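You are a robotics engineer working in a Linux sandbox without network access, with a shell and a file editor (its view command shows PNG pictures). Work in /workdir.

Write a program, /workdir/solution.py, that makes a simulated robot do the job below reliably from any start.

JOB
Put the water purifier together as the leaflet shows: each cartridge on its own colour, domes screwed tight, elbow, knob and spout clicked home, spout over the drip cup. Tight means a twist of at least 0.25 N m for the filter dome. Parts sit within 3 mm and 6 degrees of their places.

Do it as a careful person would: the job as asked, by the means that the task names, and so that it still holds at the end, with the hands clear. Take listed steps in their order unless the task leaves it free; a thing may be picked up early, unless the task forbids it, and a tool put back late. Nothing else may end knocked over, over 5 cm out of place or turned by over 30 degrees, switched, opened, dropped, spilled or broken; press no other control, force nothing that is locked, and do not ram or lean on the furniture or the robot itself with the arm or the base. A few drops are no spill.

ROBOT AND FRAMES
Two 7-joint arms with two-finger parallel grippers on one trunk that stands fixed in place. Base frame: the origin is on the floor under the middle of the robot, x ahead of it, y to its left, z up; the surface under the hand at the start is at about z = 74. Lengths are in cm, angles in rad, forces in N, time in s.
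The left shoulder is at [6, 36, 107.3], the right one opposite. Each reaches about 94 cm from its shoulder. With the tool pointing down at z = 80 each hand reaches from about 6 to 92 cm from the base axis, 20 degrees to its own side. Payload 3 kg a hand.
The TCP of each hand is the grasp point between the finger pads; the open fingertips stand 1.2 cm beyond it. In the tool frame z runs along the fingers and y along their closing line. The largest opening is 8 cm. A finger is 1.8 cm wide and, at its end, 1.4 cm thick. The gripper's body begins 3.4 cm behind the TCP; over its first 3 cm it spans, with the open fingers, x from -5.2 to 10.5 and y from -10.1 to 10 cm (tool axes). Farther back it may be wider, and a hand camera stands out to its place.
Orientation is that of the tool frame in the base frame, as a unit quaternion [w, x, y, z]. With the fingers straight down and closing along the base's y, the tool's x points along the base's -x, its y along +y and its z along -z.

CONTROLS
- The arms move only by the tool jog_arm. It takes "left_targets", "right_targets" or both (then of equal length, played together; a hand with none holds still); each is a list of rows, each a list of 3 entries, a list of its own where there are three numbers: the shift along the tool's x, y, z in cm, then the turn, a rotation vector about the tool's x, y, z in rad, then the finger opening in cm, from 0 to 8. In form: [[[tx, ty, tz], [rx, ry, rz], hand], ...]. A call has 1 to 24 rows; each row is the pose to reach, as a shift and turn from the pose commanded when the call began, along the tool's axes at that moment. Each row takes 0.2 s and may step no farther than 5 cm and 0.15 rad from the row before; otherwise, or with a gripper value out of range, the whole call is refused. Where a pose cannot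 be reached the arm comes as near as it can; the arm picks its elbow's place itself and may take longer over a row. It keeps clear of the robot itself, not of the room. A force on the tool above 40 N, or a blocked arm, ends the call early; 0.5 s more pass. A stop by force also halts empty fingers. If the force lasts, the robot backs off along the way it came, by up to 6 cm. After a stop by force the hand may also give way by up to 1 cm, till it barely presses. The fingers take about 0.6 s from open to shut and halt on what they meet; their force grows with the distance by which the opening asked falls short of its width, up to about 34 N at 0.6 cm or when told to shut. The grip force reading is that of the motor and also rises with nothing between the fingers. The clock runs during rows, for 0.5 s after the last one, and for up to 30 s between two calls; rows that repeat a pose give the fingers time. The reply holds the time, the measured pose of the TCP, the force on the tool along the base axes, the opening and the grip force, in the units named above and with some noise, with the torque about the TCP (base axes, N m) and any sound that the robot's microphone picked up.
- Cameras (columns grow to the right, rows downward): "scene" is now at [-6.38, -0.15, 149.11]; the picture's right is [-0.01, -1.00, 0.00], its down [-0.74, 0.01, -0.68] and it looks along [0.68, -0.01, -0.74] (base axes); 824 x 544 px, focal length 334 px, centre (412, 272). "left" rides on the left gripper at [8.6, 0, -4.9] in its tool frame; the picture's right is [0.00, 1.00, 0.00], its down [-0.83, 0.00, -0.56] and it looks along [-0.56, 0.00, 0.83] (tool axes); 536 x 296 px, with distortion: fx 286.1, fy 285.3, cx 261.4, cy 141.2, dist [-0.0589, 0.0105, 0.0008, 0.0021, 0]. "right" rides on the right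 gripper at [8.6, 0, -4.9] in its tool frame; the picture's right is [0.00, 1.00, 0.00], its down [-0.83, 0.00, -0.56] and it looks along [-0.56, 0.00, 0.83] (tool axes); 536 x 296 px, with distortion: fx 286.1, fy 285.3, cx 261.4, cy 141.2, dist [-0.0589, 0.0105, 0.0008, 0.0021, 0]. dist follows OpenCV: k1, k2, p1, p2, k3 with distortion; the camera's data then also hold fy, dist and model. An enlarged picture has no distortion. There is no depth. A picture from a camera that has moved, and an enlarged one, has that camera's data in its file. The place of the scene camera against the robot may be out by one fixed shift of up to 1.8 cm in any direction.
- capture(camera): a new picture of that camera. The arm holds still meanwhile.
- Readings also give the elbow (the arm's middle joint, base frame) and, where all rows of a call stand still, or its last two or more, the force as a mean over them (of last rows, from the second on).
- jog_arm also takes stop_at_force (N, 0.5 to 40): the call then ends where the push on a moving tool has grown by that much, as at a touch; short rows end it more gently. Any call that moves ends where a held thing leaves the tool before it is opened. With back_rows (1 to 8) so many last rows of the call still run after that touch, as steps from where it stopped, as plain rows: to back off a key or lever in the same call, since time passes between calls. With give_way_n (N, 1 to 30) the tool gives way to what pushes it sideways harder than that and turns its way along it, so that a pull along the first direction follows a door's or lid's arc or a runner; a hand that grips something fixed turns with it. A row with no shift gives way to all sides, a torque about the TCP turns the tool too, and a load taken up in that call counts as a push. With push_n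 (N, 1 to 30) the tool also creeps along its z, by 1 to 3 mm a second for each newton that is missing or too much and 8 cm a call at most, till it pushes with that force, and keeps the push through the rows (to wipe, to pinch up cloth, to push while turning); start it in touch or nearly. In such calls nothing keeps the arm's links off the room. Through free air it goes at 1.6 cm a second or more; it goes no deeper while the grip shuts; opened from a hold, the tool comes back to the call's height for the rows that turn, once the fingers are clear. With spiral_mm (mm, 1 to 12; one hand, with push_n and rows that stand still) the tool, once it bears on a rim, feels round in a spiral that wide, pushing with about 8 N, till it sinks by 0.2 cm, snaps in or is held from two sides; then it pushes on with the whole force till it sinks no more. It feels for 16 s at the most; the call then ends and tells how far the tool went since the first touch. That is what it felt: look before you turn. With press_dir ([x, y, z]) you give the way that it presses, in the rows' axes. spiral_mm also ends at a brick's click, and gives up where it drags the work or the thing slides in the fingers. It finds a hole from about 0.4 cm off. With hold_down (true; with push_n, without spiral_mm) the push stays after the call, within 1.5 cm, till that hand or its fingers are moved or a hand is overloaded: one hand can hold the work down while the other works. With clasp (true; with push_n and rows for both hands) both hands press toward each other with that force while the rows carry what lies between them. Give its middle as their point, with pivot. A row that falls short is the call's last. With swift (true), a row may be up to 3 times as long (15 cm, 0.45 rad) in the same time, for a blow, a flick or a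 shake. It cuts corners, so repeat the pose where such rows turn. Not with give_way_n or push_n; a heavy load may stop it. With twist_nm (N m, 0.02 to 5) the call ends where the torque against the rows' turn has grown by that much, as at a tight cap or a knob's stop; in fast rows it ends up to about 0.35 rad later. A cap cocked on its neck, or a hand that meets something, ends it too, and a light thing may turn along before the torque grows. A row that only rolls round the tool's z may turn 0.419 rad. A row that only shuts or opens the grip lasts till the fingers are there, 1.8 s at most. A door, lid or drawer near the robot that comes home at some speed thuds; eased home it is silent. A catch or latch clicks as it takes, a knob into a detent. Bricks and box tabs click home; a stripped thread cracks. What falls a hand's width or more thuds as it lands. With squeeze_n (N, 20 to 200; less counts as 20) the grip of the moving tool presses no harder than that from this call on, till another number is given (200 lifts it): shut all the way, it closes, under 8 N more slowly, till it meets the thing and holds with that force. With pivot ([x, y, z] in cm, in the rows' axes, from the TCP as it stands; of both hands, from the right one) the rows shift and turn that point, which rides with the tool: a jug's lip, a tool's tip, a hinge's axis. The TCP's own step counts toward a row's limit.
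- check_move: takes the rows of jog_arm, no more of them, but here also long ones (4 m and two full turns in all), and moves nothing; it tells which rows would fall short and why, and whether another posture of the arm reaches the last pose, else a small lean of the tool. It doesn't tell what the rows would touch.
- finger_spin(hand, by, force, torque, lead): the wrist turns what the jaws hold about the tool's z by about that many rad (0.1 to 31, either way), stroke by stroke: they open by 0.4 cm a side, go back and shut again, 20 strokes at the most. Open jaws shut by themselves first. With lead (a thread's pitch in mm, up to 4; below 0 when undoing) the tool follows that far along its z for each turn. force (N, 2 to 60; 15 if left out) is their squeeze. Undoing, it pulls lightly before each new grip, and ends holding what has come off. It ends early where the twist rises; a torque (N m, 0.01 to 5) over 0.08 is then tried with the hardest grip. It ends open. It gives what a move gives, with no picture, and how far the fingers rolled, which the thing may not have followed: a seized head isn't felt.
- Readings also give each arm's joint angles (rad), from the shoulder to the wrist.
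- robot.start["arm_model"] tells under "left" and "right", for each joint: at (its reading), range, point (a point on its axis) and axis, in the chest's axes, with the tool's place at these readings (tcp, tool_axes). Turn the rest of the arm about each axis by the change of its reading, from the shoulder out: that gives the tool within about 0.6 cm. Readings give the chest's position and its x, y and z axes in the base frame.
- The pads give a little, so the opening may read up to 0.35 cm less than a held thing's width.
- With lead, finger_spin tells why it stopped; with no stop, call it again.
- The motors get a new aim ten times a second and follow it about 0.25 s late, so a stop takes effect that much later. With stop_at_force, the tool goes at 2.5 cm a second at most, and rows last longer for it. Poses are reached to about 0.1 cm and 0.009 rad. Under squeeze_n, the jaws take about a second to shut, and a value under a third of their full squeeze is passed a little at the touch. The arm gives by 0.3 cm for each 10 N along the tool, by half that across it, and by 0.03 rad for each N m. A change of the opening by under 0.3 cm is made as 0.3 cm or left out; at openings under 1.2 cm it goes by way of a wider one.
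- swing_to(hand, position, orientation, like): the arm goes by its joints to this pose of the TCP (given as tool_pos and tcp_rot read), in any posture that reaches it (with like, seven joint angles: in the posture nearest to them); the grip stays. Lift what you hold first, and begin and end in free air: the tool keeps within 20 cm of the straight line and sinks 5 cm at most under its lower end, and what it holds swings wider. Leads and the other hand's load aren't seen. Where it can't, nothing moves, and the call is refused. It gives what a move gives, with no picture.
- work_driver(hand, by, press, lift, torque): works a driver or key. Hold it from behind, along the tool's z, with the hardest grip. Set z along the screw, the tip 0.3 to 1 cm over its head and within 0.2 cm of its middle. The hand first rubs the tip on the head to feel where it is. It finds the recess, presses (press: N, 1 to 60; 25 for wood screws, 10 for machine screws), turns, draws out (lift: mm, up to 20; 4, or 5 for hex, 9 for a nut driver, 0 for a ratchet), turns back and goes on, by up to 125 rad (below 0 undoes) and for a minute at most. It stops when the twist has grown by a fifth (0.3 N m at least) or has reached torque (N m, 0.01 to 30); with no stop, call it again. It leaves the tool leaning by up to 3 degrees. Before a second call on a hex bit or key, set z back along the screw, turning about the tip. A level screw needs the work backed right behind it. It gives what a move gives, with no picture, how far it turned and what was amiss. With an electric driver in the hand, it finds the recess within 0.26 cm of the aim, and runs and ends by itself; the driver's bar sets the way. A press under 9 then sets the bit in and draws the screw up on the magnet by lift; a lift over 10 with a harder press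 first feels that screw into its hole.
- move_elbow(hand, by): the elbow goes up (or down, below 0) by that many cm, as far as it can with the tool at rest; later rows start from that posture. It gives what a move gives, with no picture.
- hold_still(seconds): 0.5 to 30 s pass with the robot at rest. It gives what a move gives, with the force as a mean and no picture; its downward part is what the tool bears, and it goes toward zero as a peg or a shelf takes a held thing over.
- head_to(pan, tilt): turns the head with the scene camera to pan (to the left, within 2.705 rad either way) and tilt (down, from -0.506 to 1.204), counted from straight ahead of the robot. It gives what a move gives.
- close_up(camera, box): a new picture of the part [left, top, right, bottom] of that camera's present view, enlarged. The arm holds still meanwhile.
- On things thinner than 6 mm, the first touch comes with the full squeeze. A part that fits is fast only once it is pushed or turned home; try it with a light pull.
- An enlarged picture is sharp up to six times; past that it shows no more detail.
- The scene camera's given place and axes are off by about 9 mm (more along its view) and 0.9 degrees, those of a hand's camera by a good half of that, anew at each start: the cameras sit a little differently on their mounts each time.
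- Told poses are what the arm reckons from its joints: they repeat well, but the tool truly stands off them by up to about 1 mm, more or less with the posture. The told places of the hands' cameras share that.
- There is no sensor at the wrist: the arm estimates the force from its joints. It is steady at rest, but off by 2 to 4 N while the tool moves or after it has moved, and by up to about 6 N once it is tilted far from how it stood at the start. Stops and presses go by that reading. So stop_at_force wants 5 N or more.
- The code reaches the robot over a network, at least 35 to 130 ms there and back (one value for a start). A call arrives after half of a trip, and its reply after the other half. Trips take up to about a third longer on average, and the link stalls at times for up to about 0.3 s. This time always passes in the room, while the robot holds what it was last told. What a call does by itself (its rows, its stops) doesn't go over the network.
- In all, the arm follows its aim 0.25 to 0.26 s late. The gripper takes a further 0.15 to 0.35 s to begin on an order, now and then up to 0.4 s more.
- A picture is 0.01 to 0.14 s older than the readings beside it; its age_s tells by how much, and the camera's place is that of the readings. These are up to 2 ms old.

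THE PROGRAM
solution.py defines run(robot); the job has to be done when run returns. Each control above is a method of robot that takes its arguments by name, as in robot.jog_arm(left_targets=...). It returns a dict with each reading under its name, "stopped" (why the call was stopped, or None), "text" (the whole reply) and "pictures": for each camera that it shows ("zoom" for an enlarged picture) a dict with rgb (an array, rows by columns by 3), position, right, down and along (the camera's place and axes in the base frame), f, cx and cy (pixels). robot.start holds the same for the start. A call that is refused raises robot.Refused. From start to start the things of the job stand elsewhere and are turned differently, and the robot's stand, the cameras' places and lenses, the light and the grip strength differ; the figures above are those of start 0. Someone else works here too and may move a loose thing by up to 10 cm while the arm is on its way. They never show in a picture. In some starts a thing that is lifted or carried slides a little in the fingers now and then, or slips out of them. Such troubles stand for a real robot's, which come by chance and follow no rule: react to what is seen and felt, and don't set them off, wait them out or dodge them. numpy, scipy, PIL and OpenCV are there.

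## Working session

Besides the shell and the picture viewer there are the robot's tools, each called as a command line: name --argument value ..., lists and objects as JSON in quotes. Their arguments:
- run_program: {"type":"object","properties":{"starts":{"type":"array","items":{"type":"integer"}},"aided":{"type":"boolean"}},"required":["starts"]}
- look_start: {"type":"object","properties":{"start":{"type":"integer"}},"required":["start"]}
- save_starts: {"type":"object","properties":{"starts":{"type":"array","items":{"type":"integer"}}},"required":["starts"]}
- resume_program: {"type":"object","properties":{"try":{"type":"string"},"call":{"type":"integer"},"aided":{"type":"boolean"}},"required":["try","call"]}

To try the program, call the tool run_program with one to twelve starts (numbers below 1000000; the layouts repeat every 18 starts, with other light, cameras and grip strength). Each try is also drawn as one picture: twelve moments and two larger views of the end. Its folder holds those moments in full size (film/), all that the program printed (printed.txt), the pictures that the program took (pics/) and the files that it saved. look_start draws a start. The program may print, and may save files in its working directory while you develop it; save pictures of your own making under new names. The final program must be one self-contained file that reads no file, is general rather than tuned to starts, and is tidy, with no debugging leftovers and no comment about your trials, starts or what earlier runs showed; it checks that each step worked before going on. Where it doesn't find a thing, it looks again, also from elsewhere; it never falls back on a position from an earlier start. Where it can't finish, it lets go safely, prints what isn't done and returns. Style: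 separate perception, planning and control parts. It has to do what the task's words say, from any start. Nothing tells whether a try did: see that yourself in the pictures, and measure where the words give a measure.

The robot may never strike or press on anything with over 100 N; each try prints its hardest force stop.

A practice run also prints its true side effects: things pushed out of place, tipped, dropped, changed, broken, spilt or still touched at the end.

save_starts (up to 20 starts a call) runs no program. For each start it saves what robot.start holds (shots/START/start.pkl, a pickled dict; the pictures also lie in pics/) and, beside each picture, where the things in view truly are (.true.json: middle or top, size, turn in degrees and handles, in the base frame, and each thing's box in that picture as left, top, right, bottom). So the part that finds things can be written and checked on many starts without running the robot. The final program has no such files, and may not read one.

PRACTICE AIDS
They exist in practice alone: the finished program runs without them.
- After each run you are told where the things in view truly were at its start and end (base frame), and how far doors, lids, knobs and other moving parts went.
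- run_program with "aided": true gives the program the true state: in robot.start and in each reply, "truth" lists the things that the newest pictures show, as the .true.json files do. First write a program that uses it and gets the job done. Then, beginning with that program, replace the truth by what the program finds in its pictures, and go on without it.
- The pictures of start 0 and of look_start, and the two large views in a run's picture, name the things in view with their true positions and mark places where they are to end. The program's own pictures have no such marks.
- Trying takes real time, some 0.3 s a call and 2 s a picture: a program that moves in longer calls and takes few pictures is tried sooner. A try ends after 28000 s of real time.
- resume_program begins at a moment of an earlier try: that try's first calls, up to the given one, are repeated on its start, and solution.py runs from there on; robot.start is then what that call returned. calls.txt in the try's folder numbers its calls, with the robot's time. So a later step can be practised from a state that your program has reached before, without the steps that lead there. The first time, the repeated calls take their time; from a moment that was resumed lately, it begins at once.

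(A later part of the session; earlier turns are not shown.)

```bash
cd /workdir; cat src/a_maths.py src/b_shape.py src/c_parts.py
```

```text
import functools
import itertools
from collections import namedtuple

import cv2
import numpy as np
from scipy.spatial.transform import Rotation

# ======================================================================================
# Geometry helpers (lengths in cm, angles in rad, poses as 4 x 4 matrices)
# ======================================================================================

EX, EY, EZ = np.eye(3)
TABLE_Z = 74.0
HANDS = ("left", "right")


def norm(v):
    return np.sqrt(np.sum(np.square(v), axis=-1))


def unit(v):
    v = np.asarray(v, float)
    return v / np.maximum(norm(v), 1e-12)[..., None]


def turn(vectors):
    """Rotation matrices of rotation vectors."""
    vectors = np.array(vectors, float)
    return Rotation.from_rotvec(vectors.reshape(-1, 3)).as_matrix().reshape(vectors.shape + (3,))


def turn_vector(matrices):
    """Rotation vectors of rotation matrices."""
    matrices = np.array(matrices, float)
    return Rotation.from_matrix(matrices.reshape(-1, 3, 3)).as_rotvec().reshape(matrices.shape[:-1])


def pose(place=(0, 0, 0), axes=np.eye(3)):
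    place, axes = np.asarray(place, float), np.asarray(axes, float)
    out = np.zeros(np.broadcast_shapes(place.shape[:-1], axes.shape[:-2]) + (4, 4))
    out[..., :3, :3], out[..., :3, 3], out[..., 3, 3] = axes, place, 1.0
    return out


def spin(angle, axis=EZ):
    """Poses that only turn about an axis through the origin."""
    return pose(axes=turn(np.multiply.outer(angle, axis)))


def inverse(frame):
    back = np.swapaxes(frame[..., :3, :3], -1, -2)
    return pose(-(back @ frame[..., :3, 3:])[..., 0], back)


def apply(frame, points):
    """Points (n x 3) carried by one pose or by a stack of poses."""
    points = np.asarray(points, float)
    moved = points @ np.swapaxes(frame[..., :3, :3], -1, -2)
    return moved + (frame[..., :3, 3] if points.ndim == 1 else frame[..., None, :3, 3])


def frame_along(axis, origin=(0, 0, 0)):
    """A pose whose z runs along the axis."""
    z = unit(axis)
    x = unit(np.cross(EY if abs(z[1]) < 0.9 else EZ, z))
    return pose(origin, np.column_stack([x, np.cross(z, x), z]))


def nudged(frame, step, centre=None):
    """Poses after a shift (first three numbers) and a turn about the centre (last three)."""
    step, centre = np.asarray(step, float), frame[..., :3, 3] if centre is None else centre
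    rotation = turn(step[..., 3:])
    return pose(centre + step[..., :3] - (rotation @ centre[..., None])[..., 0], rotation) @ frame


def blend(start, end, shares):
    """Poses on the straight way between two poses."""
    shares = np.asarray(shares, float)[:, None]
    twist = turn_vector(end[:3, :3] @ start[:3, :3].T)
    return pose(start[:3, 3] + shares * (end[:3, 3] - start[:3, 3]), turn(shares * twist) @ start[:3, :3])


def unspun(frame, like):
    """The pose turned about its own z so that it comes nearest to the other."""
    twist = inverse(like) @ frame
    return frame @ spin(-np.arctan2(twist[1, 0] - twist[0, 1], twist[0, 0] + twist[1, 1]))


def angle_between(a, b):
    return np.arccos(np.clip(np.sum(unit(a) * unit(b), axis=-1), -1, 1))


def ramp(value, zero, one):
    """0 at the one bound, 1 at the other, straight in between."""
    return np.clip((value - zero) / (one - zero), 0, 1)
# ======================================================================================
# Shapes: turned solids and boxes, with what a camera sees of them
# ======================================================================================

Solid = namedtuple("Solid", "frame half radius")      # a box; with a radius a cylinder along its z, or a ball
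Template = namedtuple("Template", "points tangents colours")
EDGE_COUNT, SKIN_COUNT, HALO_COUNT = 80, 32, 24       # the points of a template, in this order
ROUND = 360                                           # the fold of a shape that is simply round
COLOURS = ("white", "black", "slate", "orange", "blue", "red", "deck", "wood", "metal", "glass", "felt", "table")


def cylinder(radius, low, high, frame=np.eye(4)):
    return Solid(frame @ pose((0, 0, (low + high) / 2)), np.array([0, 0, (high - low) / 2]), radius)


def cuboid(low, high, frame=np.eye(4)):
    low, high = np.asarray(low, float), np.asarray(high, float)
    return Solid(frame @ pose((low + high) / 2), (high - low) / 2, 0.0)


def ball(centre, radius):
    return Solid(pose(centre), np.zeros(3), radius)


def carried(frame, solids):
    return [solid._replace(frame=frame @ solid.frame) for solid in solids]


def distances(solid, points):
    """Signed distances of points from a solid."""
    if not solid.half[2]:
        return norm(points - solid.frame[:3, 3]) - solid.radius
    beyond = np.abs((points - solid.frame[:3, 3]) @ solid.frame[:3, :3]) - solid.half
    x, y, z = beyond[..., 0], beyond[..., 1], beyond[..., 2]
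    side = np.hypot(np.maximum(x, 0), np.maximum(y, 0)) + np.minimum(np.maximum(x, y), 0) - solid.radius
    return np.hypot(np.maximum(side, 0), np.maximum(z, 0)) + np.minimum(np.maximum(side, z), 0)


def hull_points(solid, spacing=2.5):
    """Points round the sides of a solid."""
    if solid.radius:
        angles = np.linspace(0, 2 * np.pi, 12 if solid.radius > 1 else 6, endpoint=False)
        around = solid.radius * np.column_stack([np.cos(angles), np.sin(angles)])
    else:
        around = solid.half[:2] * np.array([(1, 1), (1, -1), (-1, -1), (-1, 1)])
    levels = np.linspace(-solid.half[2], solid.half[2], int(2 * solid.half[2] / spacing) + 2)
    return apply(solid.frame, np.array([(x, y, z) for z in levels for x, y in around]))


def spread_over(count, total):
    return (np.arange(count) * total) // count


def evenly_seen(rows, eye, count):
    """So many of the rows, whose points lie as far apart as they can when seen from the eye, in order round it."""
    if not len(rows):
        return np.zeros((count, rows.shape[1]))
    rays = unit(rows[:, :3] - eye)
    closeness, chosen = np.full(len(rows), -1.0), []
    for _ in range(min(count, len(rows))):
        chosen.append(closeness.argmin())
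        closeness = np.maximum(closeness, rays @ rays[chosen[-1]])
    x, y, _ = ((rays[chosen] - rays[chosen].mean(0)) @ frame_along(rays.mean(0))[:3, :3]).T
    return rows[chosen][np.argsort(np.arctan2(y, x))][spread_over(count, len(chosen))]


class Shape:
    """A rigid body built of turned profiles and boxes, in its own frame."""

    def __init__(self, fold=1, blur=0.0):
        self.blur = blur                     # how far from its outline its edges may show, as on bright metal
        self.fold = fold                     # how often its looks repeat round its z
        self.cones = np.zeros((0, 11))       # origin, axis, r0, z0, r1, z1, opaque
        self.boxes = []
        self.edges = np.zeros((0, 7))        # point, tangent, whether it is sharp enough to measure by
        self.skin = np.zeros((0, 4))         # point, colour
        self.solids = []
        self.templates = {}

    def add_edges(self, points, tangents, sharp=True):
        self.edges = np.vstack([self.edges, np.column_stack([points, tangents, np.full(len(points), sharp)])])

    def add_skin(self, points, colour):
        if colour:
            self.skin = np.vstack([self.skin, np.column_stack([points, np.full(len(points), COLOURS.index(colour))])])

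    def circle(self, radius, z, frame=np.eye(4)):
        angles = np.linspace(0, 2 * np.pi, int(np.clip(radius * 20, 8, 48)), endpoint=False) + z
        outward = np.column_stack([np.cos(angles), np.sin(angles), 0 * angles])
        self.add_edges(apply(frame, radius * outward + z * EZ), np.cross(EZ, outward) @ frame[:3, :3].T)
        return self

    def lathe(self, profile, colour=None, frame=np.eye(4), soft=(), opaque=True):
        """Adds a profile of (radius, z) points; the corners listed in soft show no edge."""
        for index, (radius, z) in enumerate(profile):
            if radius > 0 and index not in soft:
                self.circle(radius, z, frame)
        for (r0, z0), (r1, z1) in zip(profile, profile[1:]):
            self.cones = np.vstack([self.cones, [*frame[:3, 3], *frame[:3, 2], r0, z0, r1, z1, opaque]])
            length = np.hypot(r1 - r0, z1 - z0)
            count = int(np.clip(3 * length * (r0 + r1), 6, 40))
            share, angles = np.linspace(0.2, 0.8, count), 2.4 * np.arange(count)
            radii = r0 + share * (r1 - r0)
            points = np.column_stack([radii * np.cos(angles), radii * np.sin(angles), z0 + share * (z1 - z0)])
            self.add_skin(apply(frame, points), colour if length > 0.3 else None)
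        return self

    def box(self, low, high, colour=None, sharp=True):
        """Adds a box that shows the edges of its top."""
        low, high = np.asarray(low, float), np.asarray(high, float)
        self.boxes.append((low, high))
        corners = np.array([(low[0], low[1], high[2]), (high[0], low[1], high[2]), high, (low[0], high[1], high[2])])
        for start, end in zip(corners, np.roll(corners, 1, 0)):
            count = max(int(norm(end - start) / 0.7), 1)
            shares = (np.arange(count)[:, None] + 0.5) / count
            self.add_edges(start + shares * (end - start), np.tile(unit(end - start), (count, 1)), sharp)
        xs, ys = (np.linspace(low[i], high[i], int((high[i] - low[i]) / 2) + 3)[1:-1] for i in (0, 1))
        self.add_skin(np.array([(x, y, high[2]) for x in xs for y in ys]), colour)
        self.solids.append(cuboid(low, high))
        return self

    def finish(self, *solids):
        """Completes the shape; the solids wrap it, for keeping clear of it."""
        self.solids += solids
        self.hull = np.vstack([hull_points(solid) for solid in self.solids])
        self.centre = (self.hull.min(0) + self.hull.max(0)) / 2
        self.size = norm(self.hull - self.centre).max()
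        volumes = [np.prod(solid.half + (solid.radius, solid.radius, 0)) for solid in self.solids]
        self.balance = np.average([solid.frame[:3, 3] for solid in self.solids], 0, volumes)
        return self

    def outline(self, eye):
        """The edges that show from the eye, with the limbs of the round parts."""
        edges = [self.edges]
        for cone in self.cones:
            origin, axis, (r0, z0, r1, z1) = cone[:3], cone[3:6], cone[6:10]
            if abs(z1 - z0) < 0.35:
                continue
            height = (eye - origin) @ axis
            radial = eye - origin - height * axis
            cosine = (r0 + (r1 - r0) * (height - z0) / (z1 - z0)) / max(norm(radial), 1e-6)
            if abs(cosine) > 0.95:
                continue
            count = int(np.clip(abs(z1 - z0) * norm(radial) / norm(eye - origin) / 0.2, 1, 20))
            shares = (np.arange(count)[:, None] + 0.5) / count
            for side in (-1, 1):
                out = cosine * unit(radial) + side * np.sqrt(1 - cosine ** 2) * np.cross(axis, unit(radial))
                start, end = origin + r0 * out + z0 * axis, origin + r1 * out + z1 * axis
                edges.append(np.column_stack([start + shares * (end - start),
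                                              np.tile([*unit(end - start), 1], (count, 1))]))
        edges = np.vstack(edges)
        return edges[~self.hides(edges[:, :3], eye)]

    def hides(self, points, eye, glass_too=False):
        """Which of the points the shape hides from the eye."""
        length, slack = norm(eye - points), 0.1
        rays = (eye - points) / length[:, None]
        hidden = np.zeros(len(points), bool)
        cones = self.cones[(self.cones[:, 10] > 0) | glass_too]
        with np.errstate(divide="ignore", invalid="ignore"):
            if len(cones):
                axis, (r0, z0, r1, z1) = cones[:, 3:6], cones[:, 6:10].T
                offset = points[:, None] - cones[:, :3]
                z, dz = np.einsum("psk,sk->ps", offset, axis), rays @ axis.T
                a, b = 1 - dz ** 2, np.einsum("psk,pk->ps", offset, rays) - z * dz
                c = np.einsum("psk,psk->ps", offset, offset) - z ** 2
                flat = np.abs(z1 - z0) < 1e-6
                t = (z0 - z) / dz
                reach = np.sqrt(np.maximum(a * t ** 2 + 2 * b * t + c, 0))
                hit = flat & (t > slack) & (t < length[:, None]) & ((reach - r0) * (reach - r1) < 0)
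                slope = (r1 - r0) / np.where(flat, 1, z1 - z0)
                radius = r0 + slope * (z - z0)
                a, b, c = a - (slope * dz) ** 2, b - radius * slope * dz, c - radius ** 2
                root = np.sqrt(b * b - a * c)
                for t in ((-b - root) / a, (-b + root) / a):
                    level = z + t * dz
                    hit |= ~flat & (t > slack) & (t < length[:, None]) & ((level - z0) * (level - z1) < 0)
                hidden |= hit.any(1)
            for low, high in self.boxes:
                first, second = (low - points) / rays, (high - points) / rays
                enter, leave = np.minimum(first, second).max(1), np.maximum(first, second).min(1)
                hidden |= (enter < leave) & (leave > slack) & (enter < length)
        return hidden

    def template(self, aspect):
        """Points on the edges, on the skin and just outside the shape, as seen from an aspect."""
        if aspect not in self.templates:
            rise, bearing, far = aspect // 1000 - 10, aspect // 10 % 100 - 20, aspect % 10
            rise = np.clip(rise * 0.2, -1.56, 1.56)
            bearing = bearing * 0.2 / max(np.cos(rise), 0.1)
            way = np.array([np.cos(rise) * np.cos(bearing), np.cos(rise) * np.sin(bearing), np.sin(rise)])
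            eye = self.centre + way * max(np.exp(0.6 * far), 1.5 * self.size)
            edges = self.outline(eye)
            skin = self.skin[~self.hides(self.skin[:, :3], eye)]
            across = unit(np.cross(edges[:, 3:6], eye - edges[:, :3])) * (0.3 + 0.03 * self.size)
            halo = np.vstack([edges[:, :3] + across, edges[:, :3] - across])
            halo = halo[~self.hides(2 * halo - eye, eye, glass_too=True)]
            edges, skin, halo = (evenly_seen(rows, eye, count)
                                 for rows, count in ((edges, EDGE_COUNT), (skin, SKIN_COUNT), (halo, HALO_COUNT)))
            nearest = norm(halo[:, None] - skin[:, :3]).argmin(1)
            self.templates[aspect] = Template(np.vstack([edges[:, :3], skin[:, :3], halo]).T.astype(np.float32),
                                              edges[:, 3:6].T.astype(np.float32),
                                              np.r_[skin[:, 3], skin[nearest, 3]].astype(int))
        return self.templates[aspect]

    def as_seen(self, poses, eye):
        """For each pose a template, and the pose that carries the template's points."""
        eyes = apply(inverse(poses), eye) - self.centre
        bearing, rise = np.arctan2(eyes[:, 1], eyes[:, 0]), np.round(np.arcsin(unit(eyes)[:, 2]) / 0.2)
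        repeats = np.round(bearing * self.fold / (2 * np.pi)) * 2 * np.pi / self.fold
        poses, bearing = poses @ spin(repeats), np.round((bearing - repeats) * np.maximum(np.cos(rise * 0.2), 0.1) / 0.2)
        far = np.clip(np.round(np.log(norm(eyes)) / 0.6), 4, 8)
        aspects, which = np.unique(((rise + 10) * 1000 + (bearing + 20) * 10 + far).astype(int), return_inverse=True)
        stacks = zip(*(self.template(int(aspect)) for aspect in aspects))
        return Template(*(np.stack(stack)[which] for stack in stacks)), poses
# ======================================================================================
# The kit: what its parts look like, how they come to rest and how they can be gripped
# ======================================================================================

# Places on the purifier's base, from the middle of its footprint: x to the right, y to the back.
DECK = 2.8
NECKS = [pose((x, 4.5, 4.6)) for x in (-10, 0, 10)]
ELBOW_SOCKET, SPOUT_SOCKET = pose((-11.5, -5.3, 4.2)), pose((11.5, -5.3, 4.2))
KNOB_STEM, CUP_RIM = pose((-4.5, -5.3, 3.2)), pose((4.0, -5.3, DECK))
PAINT_RADII = (3.1, 3.7)
RING_PLACES = [pose((x, 0, 1.5)) for x in (-7.5, 0, 7.5)]
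BOARD_HOLES = [pose((x, 0, 1.75)) for x in (14.8, 20.0, 25.2)]
BLOCK_HOLES = [pose((0, y, 2.17)) for y in (-3.35, 3.35)]
RING_RADIUS, RING_WALL = 2.55, 0.52
CARTRIDGE_HEIGHT, DOME_HEIGHT, CUP_HEIGHT, GRID_STEP = 8.5, 12.4, 1.8, 0.6
DOME_SINK, THREAD_LEAD_MM = 1.3, 3.0      # how far a dome screws down its neck, and the thread's pitch


def base_shape():
    shape = Shape(blur=0.15).box((-14.85, -9.35, 0), (14.85, 9.35, DECK), "deck", sharp=False)
    solids = [cuboid((-15, -9.5, 0), (15, 9.5, DECK - 0.2))]
    for neck in NECKS:
        for radius in PAINT_RADII:
            shape.circle(radius, -1.78, neck)
        shape.lathe([(2.27, -1.8), (2.27, -0.2), (2.1, 0), (0, 0)], None, neck, soft=(0, 1))
        shape.lathe([(0.55, 0), (0.55, 1.2), (0.3, 1.6), (0, 1.6)], None, neck, soft=(0, 1))
        solids += [cylinder(2.27, -1.8, 0, neck), cylinder(0.55, 0, 1.6, neck)]
    for socket in (ELBOW_SOCKET, SPOUT_SOCKET):
        shape.lathe([(1.2, -1.4), (1.2, 0), (0.85, 0), (0.62, -0.3), (0.62, -1.4)], None, socket, soft=(3, 4))
        solids.append(cylinder(1.2, -1.4, 0, socket))
    shape.lathe([(1.3, -0.4), (1.3, 0), (0.4, 0), (0.4, 0.9), (0.25, 1.1), (0, 1.1)], None, KNOB_STEM, soft=(2, 3))
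    shape.lathe([(3.2, 0), (3.2, 0.5), (3.0, 0.5), (2.8, 0)], None, CUP_RIM, soft=(0, 3))
    return shape.finish(*solids, cylinder(1.3, -0.4, 0, KNOB_STEM), cylinder(0.4, 0, 1.1, KNOB_STEM),
                        cylinder(3.2, 0, 0.5, CUP_RIM))


def holed(shape, holes):
    for hole in holes:
        shape.circle(0.65, 0, hole)
    return shape.finish()


def board_shape():
    shape = Shape().box((-11.2, -4, 0), (33.8, 4, 0.6), "wood").box((12.3, -2.5, 0), (27.6, 2.5, 1.75), "wood")
    for y in (-1.1, 1.1):
        shape.box((-10.7, y - 0.35, 0), (10.7, y + 0.35, 1.5))
    return holed(shape, BOARD_HOLES)


def ring_shape():
    angles = np.linspace(0, 2 * np.pi, 9)
    profile = [(RING_RADIUS + RING_WALL / 2 * np.cos(a), RING_WALL / 2 * (1 + np.sin(a))) for a in angles]
    shape = Shape(ROUND).lathe(profile, soft=(1, 2, 3, 5, 6, 7, 8))
    around = np.linspace(0, 2 * np.pi, SKIN_COUNT, endpoint=False)
    shape.add_skin(RING_RADIUS * np.column_stack([np.cos(around), np.sin(around), 0 * around]) + 0.5 * EZ, "black")
    return shape.finish(cylinder(RING_RADIUS + RING_WALL / 2, 0, RING_WALL))


def cartridge_shape(end_colour, side_colour):
    top = CARTRIDGE_HEIGHT
    shape = Shape(ROUND).lathe([(1.85, 0), (1.85, top - 0.1)], side_colour, soft=(1,))
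    shape.lathe([(1.85, top - 0.1), (1.77, top), (0.78, top)], end_colour, soft=(0,))
    shape.lathe([(1.85, 0), (0.78, 0)], end_colour, soft=(0,))
    shape.lathe([(0.78, top), (0.62, top - 0.25), (0.62, 0.25), (0.78, 0)], soft=(0, 1, 2, 3))
    return shape.finish(cylinder(1.85, 0, top))


def stopper_shape():
    profile = [(0, -1), (0.4, -1), (0.56, -0.8), (0.56, 0), (1.5, 0), (1.5, 0.4), (0.65, 0.4), (0.65, 1.5),
               (0.52, 1.65), (0, 1.65)]
    return Shape(ROUND).lathe(profile, "blue", soft=(2, 7)).finish(
        cylinder(0.45, -1, 0), cylinder(1.5, 0, 0.4), cylinder(0.62, 0.4, 1.62))


def dome_shape():
    shape = Shape(ROUND).lathe([(2.3, 1.8), (2.3, 0), (2.79, 0), (2.79, 1.8), (2.3, 1.8)], "white", soft=(4,))
    shape.lathe([(2.5, 1.8), (2.5, 9.86)], "glass", soft=(0, 1), opaque=False)
    shape.lathe([(0, 9.86), (2.71, 9.86), (2.71, 12.0), (2.41, DOME_HEIGHT), (0, DOME_HEIGHT)], "white", soft=(2,))
    return shape.finish(cylinder(2.77, 0, DOME_HEIGHT))


def knob_shape():
    shape = Shape(ROUND).lathe([(0.42, 1.2), (0.42, 0), (1.46, 0), (1.46, 1.75), (1.17, 1.95), (0, 1.95)], "red",
                              soft=(0, 3))
    return shape.finish(cylinder(1.46, 0, 1.95))


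def elbow_shape():
    outlet = frame_along(EX, (0, 0, 2.2))
    shape = Shape().lathe([(0, -1.2), (0.45, -1.2), (0.59, -0.9), (0.59, 0), (1.05, 0), (1.05, 3.03), (0.8, 3.3),
                           (0, 3.3)], "blue", soft=(2,))
    shape.lathe([(0.8, 0.7), (0.8, 2.4), (0.67, 2.4)], "blue", outlet, soft=(0, 2))
    shape.lathe([(0.67, 2.4), (0.67, 2.8), (0, 2.8)], "white", outlet, soft=(0,))
    return shape.finish(cylinder(0.55, -1.2, 0), cylinder(1.05, 0, 3.3), cylinder(0.78, 0, 2.8, outlet))


def cup_shape():
    profile = [(0, 0), (2.7, 0), (2.7, CUP_HEIGHT), (2.4, CUP_HEIGHT), (2.4, 0.4), (0, 0.4)]
    return Shape(ROUND).lathe(profile, "slate").finish(cylinder(2.7, 0, CUP_HEIGHT))


def grid_shape():
    profile = [(0, 0), (2.3, 0), (2.3, GRID_STEP), (2.7, GRID_STEP), (2.7, 0.9), (0.6, 0.9), (0.6, 2.0), (0.48, 2.15),
               (0, 2.15)]
    shape = Shape(12).lathe(profile, "metal", soft=(1, 2, 5, 6))
    for frame, z in itertools.product(spin(np.arange(12) * np.pi / 6), (0, 0.9)):
        shape.circle(0.22, z, frame @ pose((1.47, 0, 0)))
    return shape.finish(cylinder(2.3, 0, GRID_STEP), cylinder(2.7, GRID_STEP, 0.9), cylinder(0.6, 0.9, 2.15))


def spout_shape():
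    shape = Shape(blur=0.3).lathe([(0, -1.2), (0.4, -1.2), (0.55, -0.9), (0.55, 0), (2.1, 0), (2.1, 0.32), (1.15, 0.32),
                           (1.15, 2.23), (0.9, 2.43), (0, 2.43)], "metal", soft=(2, 3, 6, 7))
    rise = [(1.95 * (1 - np.cos(a)), 0, 8.55 + 1.95 * np.sin(a)) for a in np.radians([0, 30, 60, 90])]
    fall = [(6.26 + 1.24 * np.sin(a), 0, 9.26 + 1.24 * np.cos(a)) for a in np.radians([0, 45, 90])]
    line = np.array([(0, 0, 2.43), *rise, *fall, (7.5, 0, 8.15)])
    solids = [cylinder(0.5, -1.2, 0), cylinder(2.1, 0, 0.32), cylinder(1.15, 0.32, 2.43)]
    for index, (start, end) in enumerate(zip(line, line[1:])):
        frame, length = frame_along(end - start, start), norm(end - start)
        shape.lathe([(0.45, 0), (0.45, length)], "metal", frame, soft=(0,) if index == len(line) - 2 else (0, 1))
        solids.append(cylinder(0.45, 0, length, frame))
    return shape.finish(*solids)


# A grip: the tool's pose on the part, the width held, the opening to come and go with, how far the hand
# backs off along its fingers before it rises, how much it is disliked, and whether it may put the part home.
Grip = namedtuple("Grip", "frame width opening back cost final")
DOWN = pose(axes=np.diag([-1.0, 1.0, -1.0]))


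def grip(height, lean, width, room, final=False, cost=0.0, out=0.0, side=0.0, bearing=0, back=0.0):
    """A grip across the part's axis. The hand leans from that axis by so many degrees, below 0 with its camera under."""
    frame = spin(np.radians(bearing)) @ pose((out * np.sign(lean), side, height)) @ spin(np.radians(lean), EY) @ DOWN
    return Grip(frame, width, min(width + room, 8.0), back, cost, final)


def top_grips(heights, width, room, most=25):
    """Grips from above; heights gives the TCP's height for each lean."""
    return [grip(height, sign * lean, width, room, lean <= most)
            for lean, height in heights.items() for sign in ((1, -1) if lean else (1,))]


def side_grips(height, leans, width, room, **rest):
    return [grip(height, sign * lean, width, room, **rest) for lean in leans for sign in (1, -1)]


def tilted(degrees, axis=EY):
    return spin(np.radians(degrees), axis)


class Kind:
    """A kind of part: its shape, the ways it lies on a flat top, and its grips."""

    def __init__(self, name, shape, rests=(np.eye(4),), grips=(), squeeze=20, usual=1, flops=(), plug=False,
                 reversible=False, slack=0.0):
        self.name, self.shape, self.grips, self.squeeze = name, shape, list(grips), squeeze
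        self.slack = slack                                                # how far the fingers may graze its support
        self.plug = plug                                                  # it can stand in a hole
        self.rests = [self.grounded(rest) for rest in rests]
        self.usual_rests = self.rests[:usual]                             # the others come about only by a fall
        self.flops = [(self.grounded(rest), self.rests[index]) for rest, index in flops]   # let go so, it falls so
        self.symmetries = spin(np.arange(24 if shape.fold > 1 else 1) * np.pi / 12)
        if reversible:
            self.symmetries = np.vstack([self.symmetries, pose(2 * shape.centre) @ tilted(180) @ self.symmetries])

    def grounded(self, rest):
        """The pose moved so that the part's middle is over the origin and its lowest point at height 0."""
        return pose((*-apply(rest, self.shape.centre)[:2], -apply(rest, self.shape.hull)[:, 2].min())) @ rest

    def headings(self, rest, step):
        """The turns about the vertical that make a rest pose look different."""
        fold = self.shape.fold if abs(rest[2, 2]) > 0.999 else 1
        return spin(np.arange(0, 2 * np.pi / fold - 1e-6, step))


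def cartridge_kind(colour, side_colour):
    grips = top_grips({0: 7.3, 20: 7.3}, 3.7, 2.0) + side_grips(6.6, (45, 60, 90), 3.7, 2.0, cost=0.3)
    return Kind(f"{colour} cartridge", cartridge_shape(colour, side_colour), [tilted(0), tilted(90)], grips,
                reversible=True)


def elbow_grips():
    grips = []
    for (bearing, side), shy in itertools.product(((90, -0.875), (-90, 0.875)), (0, 0.3)):
        place = dict(width=3.85, room=1.4, bearing=bearing, side=side)
        grips += [grip(2.6, 0, final=True, **place)] * (not shy)
        grips += [grip(2.3, lean, out=0.7 + shy, final=lean in (-38, -45), cost=0.5 + 3 * shy, **place)
                  for lean in (65, 45, -38, -45, -55)]
        grips += [grip(2.2, lean, out=0.6 + shy, cost=3 * shy, **place) for lean in (90, -90, 115, -70)]
    return grips


def spout_grips():
    grips = []
    for bearing in (0, 180):
        grips.append(Grip(pose((0.3, 0, 9.3)) @ tilted(bearing, EZ) @ DOWN, 0.9, 3.0, 0.0, 0.0, True))
        grips += [grip(4.6, lean, 0.9, 2.2, out=0.3, bearing=bearing + 90, back=4.0)
                  for lean in (-45, -55, -65, 70, 100, -100, 125)]
    return grips


BASE = Kind("purifier base", base_shape())
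BOARD = Kind("board", board_shape())
BLOCK = Kind("block", holed(Shape().box((-4, -5.5, 0), (4, 5.5, 2.17), "wood"), BLOCK_HOLES))
LEAFLET = Kind("leaflet", Shape().box((-21, 0, -0.3), (21, 30, 0), "white").finish(), [tilted(60, EX)])
RING = Kind("sealing ring", ring_shape(), squeeze=200, slack=0.6,
            grips=[grip(1.27, 0, 0.45, 0.85, final=True, side=side) for side in (RING_RADIUS, -RING_RADIUS)])
CARTRIDGES = {colour: cartridge_kind(colour, side)
              for colour, side in (("white", "felt"), ("black", "black"), ("orange", "orange"))}
STOPPER = Kind("stopper", stopper_shape(), [tilted(0), tilted(43), tilted(127), tilted(180)],
               top_grips({0: 1.75, 20: 1.98, 40: 2.0}, 1.3, 1.5, most=40)
               + side_grips(0.2, (82, 97, 112, 135), 3.0, 1.6, out=0.35, cost=0.5),
               squeeze=200, usual=3, flops=[(tilted(62), 1)])
DOME = Kind("filter dome", dome_shape(), [tilted(0), tilted(90.3), tilted(180)],
            top_grips({0: 11.1, 20: 11.1}, 5.4, 2.0, most=0) + side_grips(10.9, (35, 45, 60), 5.4, 2.0)
            + side_grips(6.0, (65, 90, 115, 130), 5.0, 2.2, cost=0.5) + side_grips(1.2, (135,), 5.6, 2.0, cost=0.5),
            squeeze=200, usual=2)
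KNOB = Kind("knob", knob_shape(), [tilted(0), tilted(90), tilted(180)],
            top_grips({0: 1.45, 12: 1.6, 25: 1.7, 45: 1.7}, 2.9, 1.6)
            + side_grips(0.9, (60, 90), 2.9, 1.6, out=0.2, cost=0.5) + side_grips(0.3, (135,), 2.9, 1.6, cost=0.5),
            squeeze=200)
ELBOW = Kind("hose elbow", elbow_shape(), [tilted(90 * side, EX) @ tilted(-5 * side, EZ) for side in (1, -1)],
             elbow_grips(), squeeze=200, usual=2, plug=True)
CUP = Kind("drip cup", cup_shape(), [tilted(0), tilted(90), tilted(180)],
           top_grips({0: 1.95, 12: 2.1, 25: 2.2, 45: 1.7}, 5.4, 1.6) + side_grips(0.1, (135,), 5.4, 1.6, cost=0.5))
GRID = Kind("drip grid", grid_shape(), [tilted(0), tilted(151)],
            top_grips({0: 2.25, 12: 2.4, 25: 2.5, 45: 2.55}, 1.2, 1.8)
            + side_grips(0.5, (105, 120), 5.4, 1.6, out=0.3, cost=0.5), squeeze=200, flops=[(tilted(62), 0)])
SPOUT = Kind("spout", spout_shape(), [tilted(99, EX), tilted(-99, EX)],
             spout_grips(), squeeze=200, usual=2, plug=True)
KIT = [*CARTRIDGES.values(), *[DOME] * 3, *[RING] * 3, ELBOW, *[STOPPER] * 3, KNOB, CUP, GRID, SPOUT]
```

```bash
cd /workdir; cat src/f_arm.py src/g_world.py
```

```text
# ======================================================================================
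# The arms: kinematics, and the balls that wrap them
# ======================================================================================

CAMERA_MOUNT = pose((8.6, 0, -4.9), np.array([(0, 1, 0), (-0.8265, 0, -0.563), (-0.563, 0, 0.8265)]).T)
EASY_POSTURE = np.array([0, 0.1, 0, 2.1, 0, 1.0, -0.8])
JOINT_WEIGHTS = np.array([1.0, 1.0, 1.0, 0.8, 0.5, 0.5, 0.35])

# Balls in the tool's frame as x, y, z and radius: the gripper's body, its block, the camera and the wrist.
HAND_BALLS = np.array([(0, y, -5.6, 2.25) for y in np.linspace(-8.3, 8.3, 11)]
                      + [(0, y, -7.6, 3.2) for y in np.linspace(-7.3, 7.3, 7)]
                      + [(-4.2, y, z, 1.25) for y in (-0.8, 0.8) for z in (-5.9, -7.6)]
                      + [(8.76, 0, -5.15, 1.9), (6.5, 0, -7.0, 1.3), (4.5, 0, -8.5, 1.6), (0, 0, -13, 4.8)]
                      + [(0, y, -12.6, 2.6) for y in (-6.5, 6.5)])
# Balls of one finger, with y counted from its pad.
FINGER_BALLS = np.array([(x, y, 0.9, 0.33) for x in (-0.6, 0, 0.6) for y in (0.33, 1.05)]
                        + [(x, 0.72, 0.0, 0.72) for x in (-0.25, 0.25)]
                        + [(0, 1.0, -1.1, 1.0), (0, 1.45, -2.3, 1.25)])


def gripper_balls(opening):
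    """The balls of both fingers and of the hand in the tool's frame, for one opening or for each of several."""
    finger = FINGER_BALLS + np.multiply.outer(opening, [(0, 0.5, 0, 0)])
    body = np.broadcast_to(HAND_BALLS, np.shape(opening) + HAND_BALLS.shape)
    return np.concatenate([finger, finger * (1, -1, 1, 1), body], -2)


def finger_solids(tool, opening):
    """The fingers as the hand's own camera sees them."""
    solids = []
    for side in (tool, tool @ spin(np.pi)):
        pad = side @ pose((0, opening / 2, 0))
        solids += [cuboid((-0.95, 0, -0.8), (0.95, 1.45, 1.25), pad), cuboid((-1.1, 0.3, -3.4), (1.1, 2.4, -0.8), pad)]
    return solids


def pose_errors(wanted, actual):
    """Shifts in m and turns in rad from the actual poses to the wanted ones."""
    twist = wanted[..., :3, :3] @ np.swapaxes(actual[..., :3, :3], -1, -2)
    sine = (twist - np.swapaxes(twist, -1, -2))[..., (2, 0, 1), (1, 2, 0)] / 2
    angle = np.arctan2(norm(sine), (np.trace(twist, axis1=-2, axis2=-1) - 1) / 2)
    return np.concatenate([(wanted - actual)[..., :3, 3] / 100, unit(sine) * angle[..., None]], -1)


class Arm:
    """One arm's kinematics. Postures are seven joint angles, or stacks of them."""

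    def __init__(self, model, chest, inward):
        self.at, self.limits = np.array(model["at"]), np.array(model["range"]).T
        self.points, self.axes = apply(chest, model["point"]), unit(model["axis"]) @ chest[:3, :3].T
        self.tool_at = chest @ pose(model["tcp"], turn(turn_vector(np.transpose(model["tool_axes"]))))
        self.screws = np.zeros((7, 4, 4))
        self.screws[:, :3, :3] = np.cross(np.eye(3), self.axes[:, None])
        self.screws[:, :3, 3] = np.cross(self.points, self.axes)
        self.shoulder = self.points[0]
        self.column = [cylinder(8.0, -34, 6, pose(self.shoulder)), cylinder(11.0, -34, -26, pose(self.shoulder))]
        self.links, self.balls = self.wrapping(inward)

    def wrapping(self, inward):
        """The balls round the arm at the model's posture, and the link that carries each."""
        shoulder, _, upper, elbow, wrist, _, flange = self.points
        back = unit((elbow - wrist) @ self.axes[4] * self.axes[4])
        panel, up = self.axes[5] * np.sign(self.axes[5] @ inward), -self.tool_at[:3, 2]
        balls = [(0, shoulder + side * self.axes[1], 6.3) for side in (-7, 7)]
        balls += [(1, shoulder + share * (upper - shoulder), 6.3) for share in (0.4, 0.6, 0.8)]
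        balls += [(2, elbow + side * self.axes[3], 6.3) for side in (-5.5, 0, 5.5)]
        balls += [(4, wrist + far * back + side * panel, radius) for far, side, radius in
                  ((32, 0, 6.3), (26, 0, 6.0), (21, 2, 6.0), (16, 6, 4.8), (11, 8.5, 4.3), (6, 9, 4.3), (0, 8, 5.4))]
        balls += [(5, wrist, 5.4), (5, flange + 14.2 * up, 5.2), (5, flange + 9 * up, 5.2)]
        return np.array([link for link, _, _ in balls]), np.array([(*centre, radius) for _, centre, radius in balls])

    def motions(self, postures):
        """How each link has moved from the model's posture."""
        angles = (postures - self.at)[..., None, None]
        motions = np.eye(4) + np.sin(angles) * self.screws + (1 - np.cos(angles)) * (self.screws @ self.screws)
        for joint in range(1, 7):
            motions[..., joint, :, :] = motions[..., joint - 1, :, :] @ motions[..., joint, :, :]
        return motions

    def tool(self, postures):
        return self.motions(postures)[..., 6, :, :] @ self.tool_at

    def ball_centres(self, postures):
        motions = self.motions(postures)[..., self.links, :3, :]
        return (motions[..., :3] @ self.balls[:, :3, None])[..., 0] + motions[..., 3]

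    def body(self, posture, opening=None):
        """The arm as solids; given the opening, with its gripper."""
        balls = [ball(*pair) for pair in zip(self.ball_centres(posture), self.balls[:, 3])]
        if opening is not None:
            balls += carried(self.tool(posture), [ball(row[:3], row[3]) for row in gripper_balls(opening)])
        return balls + self.column

    def freedom(self, postures):
        """How far the nearest joint is from its limit, or the arm from being stretched."""
        return np.minimum(np.minimum(postures - self.limits[0], self.limits[1] - postures).min(-1), postures[..., 3] - 0.5)

    def solve(self, tools, postures, rounds=25, easing=0):
        """Moves the postures by least steps to the tool's poses, as the robot does; tells which get there.

        For the first easing rounds the arm also uses its spare freedom to keep its joints off their limits.
        """
        postures = np.array(postures, float)
        for done in range(rounds + 1):
            motions = self.motions(postures)
            actual = motions[..., 6, :, :] @ self.tool_at
            errors = pose_errors(tools, actual)
            if done == rounds or (done >= easing and np.abs(errors).max() < 1e-4):
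                break
            axes = (motions[..., :3, :3] @ self.axes[..., None])[..., 0]
            points = (motions[..., :3, :3] @ self.points[..., None])[..., 0] + motions[..., :3, 3]
            rates = np.concatenate([np.cross(axes, actual[..., None, :3, 3] - points) / 100, axes], -1)
            wish = (np.clip(postures, self.limits[0] + 0.45, self.limits[1] - 0.45) - postures)[..., None] * (done < easing)
            back = np.swapaxes(rates, -1, -2)
            step = (wish + rates @ np.linalg.solve(back @ rates + 1e-4 * np.eye(6), errors[..., None] - back @ wish))[..., 0]
            step /= np.maximum(np.abs(step).max(-1, keepdims=True) / 0.35, 1)
            postures = np.clip(postures + step, *self.limits)
        return postures, norm(errors) < 2e-3

    def follow(self, tools, posture):
        """The postures that the arm takes as its tool passes through the poses, and whether it gets to all of them."""
        postures, arrives = [], True
        for tool in tools:
            posture, there = self.solve(tool, posture, 5)
            postures.append(posture)
            arrives = arrives & there
        return np.array(postures), arrives

    def postures_for(self, tools, swivels=(0.0, -0.7, 0.7, 1.3)):
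        """For each swivel of the elbow and each pose a posture, and whether it reaches the pose."""
        seeds = np.tile(EASY_POSTURE, (len(swivels), len(tools), 1))
        reach, swivel = tools[:, :3, 3] - 20 * tools[:, :3, 2] - self.shoulder, np.array(swivels)[:, None]
        seeds[..., 0] = np.sign(self.axes[0, 2]) * np.arctan2(reach[:, 1], reach[:, 0]) + swivel
        seeds[..., 2] = -swivel * np.sign(self.axes[0] @ self.axes[2])
        twist = np.swapaxes(self.tool(seeds)[..., :3, :3], -1, -2) @ tools[:, :3, :3]
        roll = np.arctan2(twist[..., 1, 0] - twist[..., 0, 1], twist[..., 0, 0] + twist[..., 1, 1])
        seeds[..., 6] += roll * np.sign(self.axes[6] @ self.tool_at[:3, 2])
        return self.solve(tools, np.clip(seeds, self.limits[0] + 0.2, self.limits[1] - 0.2), 22, easing=14)
# ======================================================================================
# Perception: what is known of the table and the things on it
# ======================================================================================

SURE, LIKELY = 0.5, 0.28      # scores of a match
SEAM = 0.3                    # width of the dark seam between the table and the wall
SNUG = 0.46                   # the share of its edges that a close look must bear out


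class Thing:
    """A part or a fixture at its pose."""

    def __init__(self, kind, frame, score=1.0):
        self.kind, self.pose, self.score = kind, frame, score
        self.home = None           # the step of the job by which it has been fitted

    @property
    def solids(self):
        return carried(self.pose, self.kind.shape.solids)

    @property
    def centre(self):
        return apply(self.pose, self.kind.shape.centre)


def flat_grid(low, high, step, z=0.0):
    x, y = np.meshgrid(*(np.arange(low[i], high[i] + 1e-6, step) for i in (0, 1)), indexing="ij")
    return np.stack([x, y, np.full_like(x, z)], -1)


class World:
    def __init__(self):
        self.things = []
        self.table, self.table_bounds = pose((0, 0, TABLE_Z)), np.array([(20.0, -85.0), (115.0, 70.0)])
        self.walls, self.clutter = [], []
        self.paint = {}            # the colour round each neck
        self.mirages = []          # matches that a closer look did not bear out
        self.doubt = 4.0           # how far off all of this may be

    def all_of(self, *kinds):
        return [thing for thing in self.things if thing.kind in kinds]

    def the(self, kind):
        return next(iter(self.all_of(kind)), None)

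    @property
    def parts(self):
        return self.all_of(*KIT)

    def missing(self):
        """The kinds of the kit, as often as a part of that kind is still to be found."""
        return [kind for index, kind in enumerate(KIT) if KIT[:index + 1].count(kind) > len(self.all_of(kind))]

    def discard(self, part):
        self.things.remove(part)
        self.mirages.append(part)

    def move(self, thing, frame):
        """Gives a thing a new pose; the base takes along all that is fitted on it."""
        for part in self.parts if thing.kind is BASE else ():
            if part.home:
                part.pose = frame @ inverse(thing.pose) @ part.pose
        thing.pose = frame

    def solids(self, *without):
        return [solid for thing in self.things if thing not in without for solid in thing.solids]

    def obstacles(self, *without):
        """All that the robot has to keep clear of, but the table top."""
        return self.solids(*without) + self.walls + self.clutter

    def tall_obstacles(self):
        return self.walls + self.clutter + [solid for leaflet in self.all_of(LEAFLET) for solid in leaflet.solids]

    def table_top(self, height=0.0):
        return cuboid((self.table_bounds[0, 0] - 3, -200, -30), (200, 200, height), self.table)

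    def slab(self, *without):
        """The table with the room that parts may take up on it."""
        return self.table_top(self.ceiling(*without) - TABLE_Z)

    def ceiling(self, *without):
        """The height of the tallest part."""
        tops = [apply(thing.pose, thing.kind.shape.hull)[:, 2].max() for thing in self.parts if thing not in without]
        return max(tops + [TABLE_Z + DOME_HEIGHT])

    def holes(self):
        return [(thing, thing.pose @ hole) for kind, holes in ((BOARD, BOARD_HOLES), (BLOCK, BLOCK_HOLES))
                for thing in self.all_of(kind) for hole in holes]

    def table_points(self, step, margin=0.0):
        grid = flat_grid(self.table_bounds[0] + margin, self.table_bounds[1] - margin, step)
        return apply(self.table, grid.reshape(-1, 3))

    def overlap(self, kind, frames, *without):
        """How deep the inside of a part at these poses reaches into the known things."""
        inside = [solid.frame[:3, 3] for solid in kind.shape.solids if solid.frame[2, 3] > 0]
        points = apply(frames, kind.shape.hull if kind is RING else np.array(inside))
        depths = [-distances(solid, points).min(-1) for solid in self.solids(*without)]
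        return np.max(depths + [np.zeros(frames.shape[:-2])], 0)


class Ground:
    """The heights of the fixtures' tops over the table."""
    CELL, CORNER = 0.2, np.array([-10.0, -120.0])
    SLOPES = np.array(list(itertools.product((0, -1, 1), repeat=2)))

    def __init__(self, world):
        self.heights = np.zeros((1100, 800), np.float32)
        boxes = [solid for thing in world.all_of(BASE, BOARD, BLOCK) for solid in thing.solids]
        for corners in sorted(map(hull_points, boxes), key=lambda corners: corners[:, 2].max()):
            outline = cv2.convexHull(np.round((corners[:, :2] - self.CORNER) / self.CELL).astype(np.int32))
            cv2.fillConvexPoly(self.heights, outline, float(corners[:, 2].max() - TABLE_Z))

    def rested(self, shape, frame, spots):
        """A rest pose set down on each spot of the table, lifted and tipped where it comes to lie on a fixture."""
        frames, balance = pose(spots) @ frame, apply(frame, shape.balance)
        hull = apply(frame, shape.hull)
        hull = hull[np.argsort(hull[:, 2])]
        feet = hull[np.unique(np.round(hull[:, :2] * 3.5 / shape.size), axis=0, return_index=True)[1]]
        cells = np.round((spots[:, None, :2] + feet[:, :2] - self.CORNER) / self.CELL).astype(int)
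        needed = self.heights[cells[..., 1].clip(0, 1099), cells[..., 0].clip(0, 799)] - feet[:, 2]
        some = np.nonzero(needed.max(1) > 0.1)[0]
        if len(some):
            slopes, rows = np.zeros((len(some), 2)), np.arange(len(some))
            for step in (0.25, 0.15, 0.08, 0.04):
                tried = slopes[:, None] + step * self.SLOPES
                lifts = (needed[some, None] - tried @ (feet - balance)[:, :2].T).max(-1)
                slopes = tried[rows, lifts.argmin(1)]
            steps = np.column_stack([0 * slopes, lifts.min(1), slopes[:, 1], -slopes[:, 0], 0 * rows])
            frames[some] = nudged(frames[some], steps, spots[some] + balance)
        return frames


def colour_mask(view, colour, reach):
    """At half size, how much the picture has of the colour within so many pixels. Metal shows by its edges."""
    if COLOURS[colour] == "metal":
        return view.edge_map(reach).max(0)[1::2, 1::2] / np.float32(255)
    return cv2.dilate(likeness(view, view.tones[1::2, 1::2], colour), np.ones((int(reach / 2) + 1,) * 2, np.uint8))


def rough_guesses(kind, rests, view, spots, step, ground=None, count=20000):
    """The rest poses on the spots at which the view has most of the kind's colours."""
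    shape, scale = kind.shape, view.scale_at(spots.mean(0))
    probes = shape.skin[spread_over(14, len(shape.skin))]
    colours, which = np.unique(probes[:, 3].astype(int), return_inverse=True)
    masks = np.stack([colour_mask(view, colour, 0.8 * step * scale) for colour in colours])
    masks = np.maximum(masks, 0.5 * SHEEN[colours, None, None])
    amount = cv2.blur(masks.max(0) - masks.min(), (int(0.75 * shape.size * scale) + 1,) * 2)
    found = []
    for rest in rests:
        row, column, _ = view.cells(*view.project(spots + apply(rest, shape.centre)))
        near = spots[amount[row // 2 - 1, column // 2 - 1] > 0.05]
        for frame in kind.headings(rest, min(0.25, 1.4 * step / shape.size)) @ rest:
            frames = ground.rested(shape, frame, near) if ground else pose(near) @ frame
            row, column, seen = view.cells(*view.project(apply(frames, probes[:, :3])))
            values = np.where(seen, masks[which, row // 2 - 1, column // 2 - 1], 0.4).mean(1) * (seen.mean(1) > 0.3)
            best = np.argsort(-values)[:min(np.sum(values > 0.5), count // 8)]
            found.append((values[best], near[best], frames[best]))
    values, places, frames = (np.concatenate(column) for column in zip(*found))
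    patches = np.floor(places / (4 * step)) @ (1e6, 1e3, 1)
    order = np.lexsort((-values - 0.02 * RANDOM.random(len(values)), patches))
    rank = np.arange(len(order)) - np.searchsorted(patches[order], patches[order])
    return frames[order[np.argsort((rank + 3) / values[order] ** 4)[:count]]]


def fixture_spread(kind):
    step = 0.08 * kind.shape.size
    return np.array([0.6 * step, 0.6 * step, 0.03, 0, 0, 0.07])


def find_fixture(world, kind, view):
    """Looks for the base, the leaflet or a piece of wood, and enters it."""
    view.cover(claimed=[solid for thing in world.things if thing.kind not in KIT for solid in thing.solids])
    spots, base = world.table_points(max(0.08 * kind.shape.size, 0.6)), world.the(BASE)
    if base is not None:
        spots = spots[norm(spots - base.centre) < 45]
    guesses = rough_guesses(kind, kind.rests, view, spots, 0.08 * kind.shape.size)
    if kind is LEAFLET:
        guesses = guesses[guesses[:, 0, 2] < -0.5]
    if len(guesses):
        match = best_fit(kind.shape, guesses, [view], fixture_spread(kind), count=6)
        log_match("fixture", kind, match, [view])  # DEV
        if match.score > 0.22:
            world.things.append(Thing(kind, match.pose))
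    return world.the(kind)


def find_table(world, view):
    """Fits the table's outline. Walls are taken to stand along its edges, but for the front one."""
    grid = flat_grid((5, -110), (135, 90), 0.5, TABLE_Z).reshape(-1, 3)
    tones, seen = view.cover(claimed=world.solids()).tones_at(grid)
    worth = np.where(seen, likeness(view, tones, COLOURS.index("table")) - 0.4, -0.02)

    def outline(heading):
        places = grid[:, :2] @ turn(heading * EZ)[:2, :2]
        bounds, total = np.array([(45.0, -15.0), (75.0, 25.0)]), 0
        for axis in (0, 1, 0, 1):
            within = (places[:, 1 - axis] > bounds[0, 1 - axis]) & (places[:, 1 - axis] < bounds[1, 1 - axis])
            sums = np.cumsum(np.bincount(((places[within, axis] + 200) * 4).astype(int), worth[within], 1600))
            last = np.argmax(sums - np.minimum.accumulate(sums))
            first = np.argmin(sums[:last + 1])
            bounds[:, axis], total = np.array([first + 1, last + 1]) / 4 - 200, sums[last] - sums[first]
        return total, heading, bounds

    heading = max(outline(heading)[:2] for heading in np.arange(-0.6, 0.6, 0.04))[1]
    _, heading, bounds = max((outline(heading + change) for change in np.arange(-0.04, 0.04, 0.004)), key=lambda o: o[0])
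    world.table, world.table_bounds = pose((0, 0, TABLE_Z)) @ spin(heading), bounds
    (_, right), (back, left) = bounds
    world.walls = [cuboid((-100, right - 30, -30), (back + 30, right, 150), world.table),
                   cuboid((back, right - 30, -30), (back + 30, left + 100, 150), world.table)]


def fit_wall(world, view):
    """Puts the side wall exactly on the line where the table's hue ends."""
    (front, right), (back, _) = world.table_bounds
    grid = flat_grid((front + 2, right - 3), (back - 5, right + 2), 0.05)[::8]
    tones, seen = view.cover(claimed=world.solids()).tones_at(apply(world.table, grid))
    hues = cv2.blur(tones[..., 1:] * (1, 4), (3, 5))
    steps = np.minimum(norm(np.roll(hues, 3, 1) - np.roll(hues, -3, 1)), 0.4)
    steps *= cv2.erode(seen.astype(np.uint8), np.ones((5, 9), np.uint8))
    ends = np.array(list(itertools.product(range(5, grid.shape[1] - 5), repeat=2)))
    lines = np.round(np.linspace(*ends.T, len(grid))).astype(int)
    first, last = ends[np.take_along_axis(steps, lines, 1).sum(0).argmax()]
    along = grid[-1, last] - grid[0, first]
    seam = world.table @ pose(grid[0, first]) @ spin(np.arctan2(along[1], along[0]))
    world.walls[0] = cuboid((-150, -30, -30), (150, -SEAM, 150), seam)


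def resting_fit(kind, guesses, views, count=4):
    """The best match near the rest poses; the part is taken to lie otherwise only if that fits much better."""
    sway = min(0.2, 0.8 / kind.shape.size)
    match = best_fit(kind.shape, guesses, views, (0.3, 0.3, 0.02, 0.1 * sway, 0.1 * sway, 0.12), count)
    for _ in range(3 if match.score > 0.2 else 0):
        leaning = best_fit(kind.shape, match.pose[None], views, (0.25, 0.25, 0.25, sway, sway, 0.1))
        if leaning.score < 1.1 * match.score:
            break
        match = leaning
    return match


def find_parts(world, view, fallen=False):
    """Looks for the parts that are missing, the clearest first, and enters them."""
    step, base, ground, guesses = 0.5, world.the(BASE), Ground(world), {}
    spots = world.table_points(step, -1.0)
    spots = spots[(norm(spots - base.centre) < 70) & (np.abs(view.project(spots)[0] - (view.width / 2, view.height / 2))
                                                      < (0.6 * view.width, 0.7 * view.height)).all(1)]
    spots = spots[fallen | (distances(base.solids[0], spots + EZ) > 0.5)]
    for least in (SURE, (SURE + LIKELY) / 2, LIKELY) if len(spots) else ():
        for kind in world.missing():
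            claimed = [solid for part in world.parts for solid in part.solids]
            claimed += [cylinder(1.3, -1.4, 0, base.pose @ ELBOW_SOCKET)]
            claimed += clutter_in(world, view) if kind in (GRID, SPOUT) else []
            view.cover(world.solids(*world.parts) + world.walls, claimed)
            if kind not in guesses:
                frames = [rough_guesses(kind, kind.rests if fallen else kind.usual_rests, view, spots, step, ground)]
                frames += [hole @ kind.headings(tilted(90), 0.12) for _, hole in world.holes() * kind.plug]
                frames = np.concatenate(frames)
                values = scores(kind.shape, frames, [view], 0.4)[0] if len(frames) else np.zeros(0)
                guesses[kind] = frames[np.argsort(-values)[:1500]]
            frames = guesses[kind][world.overlap(kind, guesses[kind]) < 0.3]
            for other in world.all_of(kind) + [mirage for mirage in world.mirages if mirage.kind is kind]:
                frames = frames[norm(apply(frames, kind.shape.centre) - other.centre) > 2.0]
            if len(frames):
                match = resting_fit(kind, frames, [view], 6)
                log_match("find", kind, match, [view])  # DEV
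                if match.score > least and match.share > 0.4 and world.overlap(kind, match.pose) < 0.5:
                    world.things.append(Thing(kind, match.pose, match.score * (1 - kind.shape.blur)))


def local_fit(world, thing, views):
    """The best match for a part near where it is thought to be, however it rests."""
    kind, shape, ground = thing.kind, thing.kind.shape, Ground(world)
    sway = min(0.25, 0.8 / shape.size)
    free = best_fit(shape, thing.pose[None], views, (0.3, 0.3, 0.25, sway, sway, sway))
    spots = flat_grid(thing.centre - 1.2, thing.centre + 1.2, 0.4, TABLE_Z).reshape(-1, 3)
    choices = [(free.score / 1.1, free)]
    for rests, odds in ((kind.usual_rests, 1.0), (kind.rests[len(kind.usual_rests):], 0.7)):
        guesses = [ground.rested(shape, frame, spots) for rest in rests
                   for frame in kind.headings(rest, min(0.25, 0.7 / shape.size)) @ rest]
        guesses += [hole @ kind.headings(tilted(90), 0.08) for _, hole in world.holes() * (kind.plug and odds == 1)
                    if norm(hole[:3, 3] - thing.pose[:3, 3]) < 3]
        if guesses:
            match = resting_fit(kind, np.concatenate(guesses), views)
            choices.append((match.score * odds, match))
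    return max(choices, key=lambda choice: choice[0])[1]


def held_fit(shape, frame, view):
    """The match of a part between the pads, which let it shift along them and turn about their closing line."""
    spread = np.array([0.12, 0.04, 0.12, 0.015, 0.04, 0.015])
    near = judged(shape, refine(shape, frame, [view], spread), [view])
    far = best_fit(shape, frame[None], [view], spread * (3, 1.5, 3, 2, 3, 2))
    return far if far.score > max(1.15 * near.score, LIKELY) else near


def clutter_in(world, view):
    """Boxes round what else the view shows on the table."""
    step = 1.0
    grid = flat_grid(world.table_bounds[0] + 2, world.table_bounds[1] + (-2, 30), step)
    tones, seen = view.cover(claimed=world.solids()).tones_at(apply(world.table, grid))
    foreign = (seen & (likeness(view, tones, COLOURS.index("table")) < 0.3)).astype(np.uint8)
    foreign = cv2.morphologyEx(cv2.morphologyEx(foreign, cv2.MORPH_CLOSE, np.ones((3, 3), np.uint8)),
                               cv2.MORPH_OPEN, np.ones((6, 6), np.uint8))
    count, labels = cv2.connectedComponents(foreign)
    boxes = []
    for label in range(1, count):
        points = grid[labels == label]
        height = 5.0 if len(points) * step ** 2 < 1000 else 28.0
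        for front in np.arange(points[:, 0].min(), points[:, 0].max(), 10):
            strip = points[(points[:, 0] >= front) & (points[:, 0] <= front + 10)]
            boxes.append(cuboid(strip.min(0) - (1, 1, 0), strip.max(0) + (0, 0, height), world.table))
    return boxes
```

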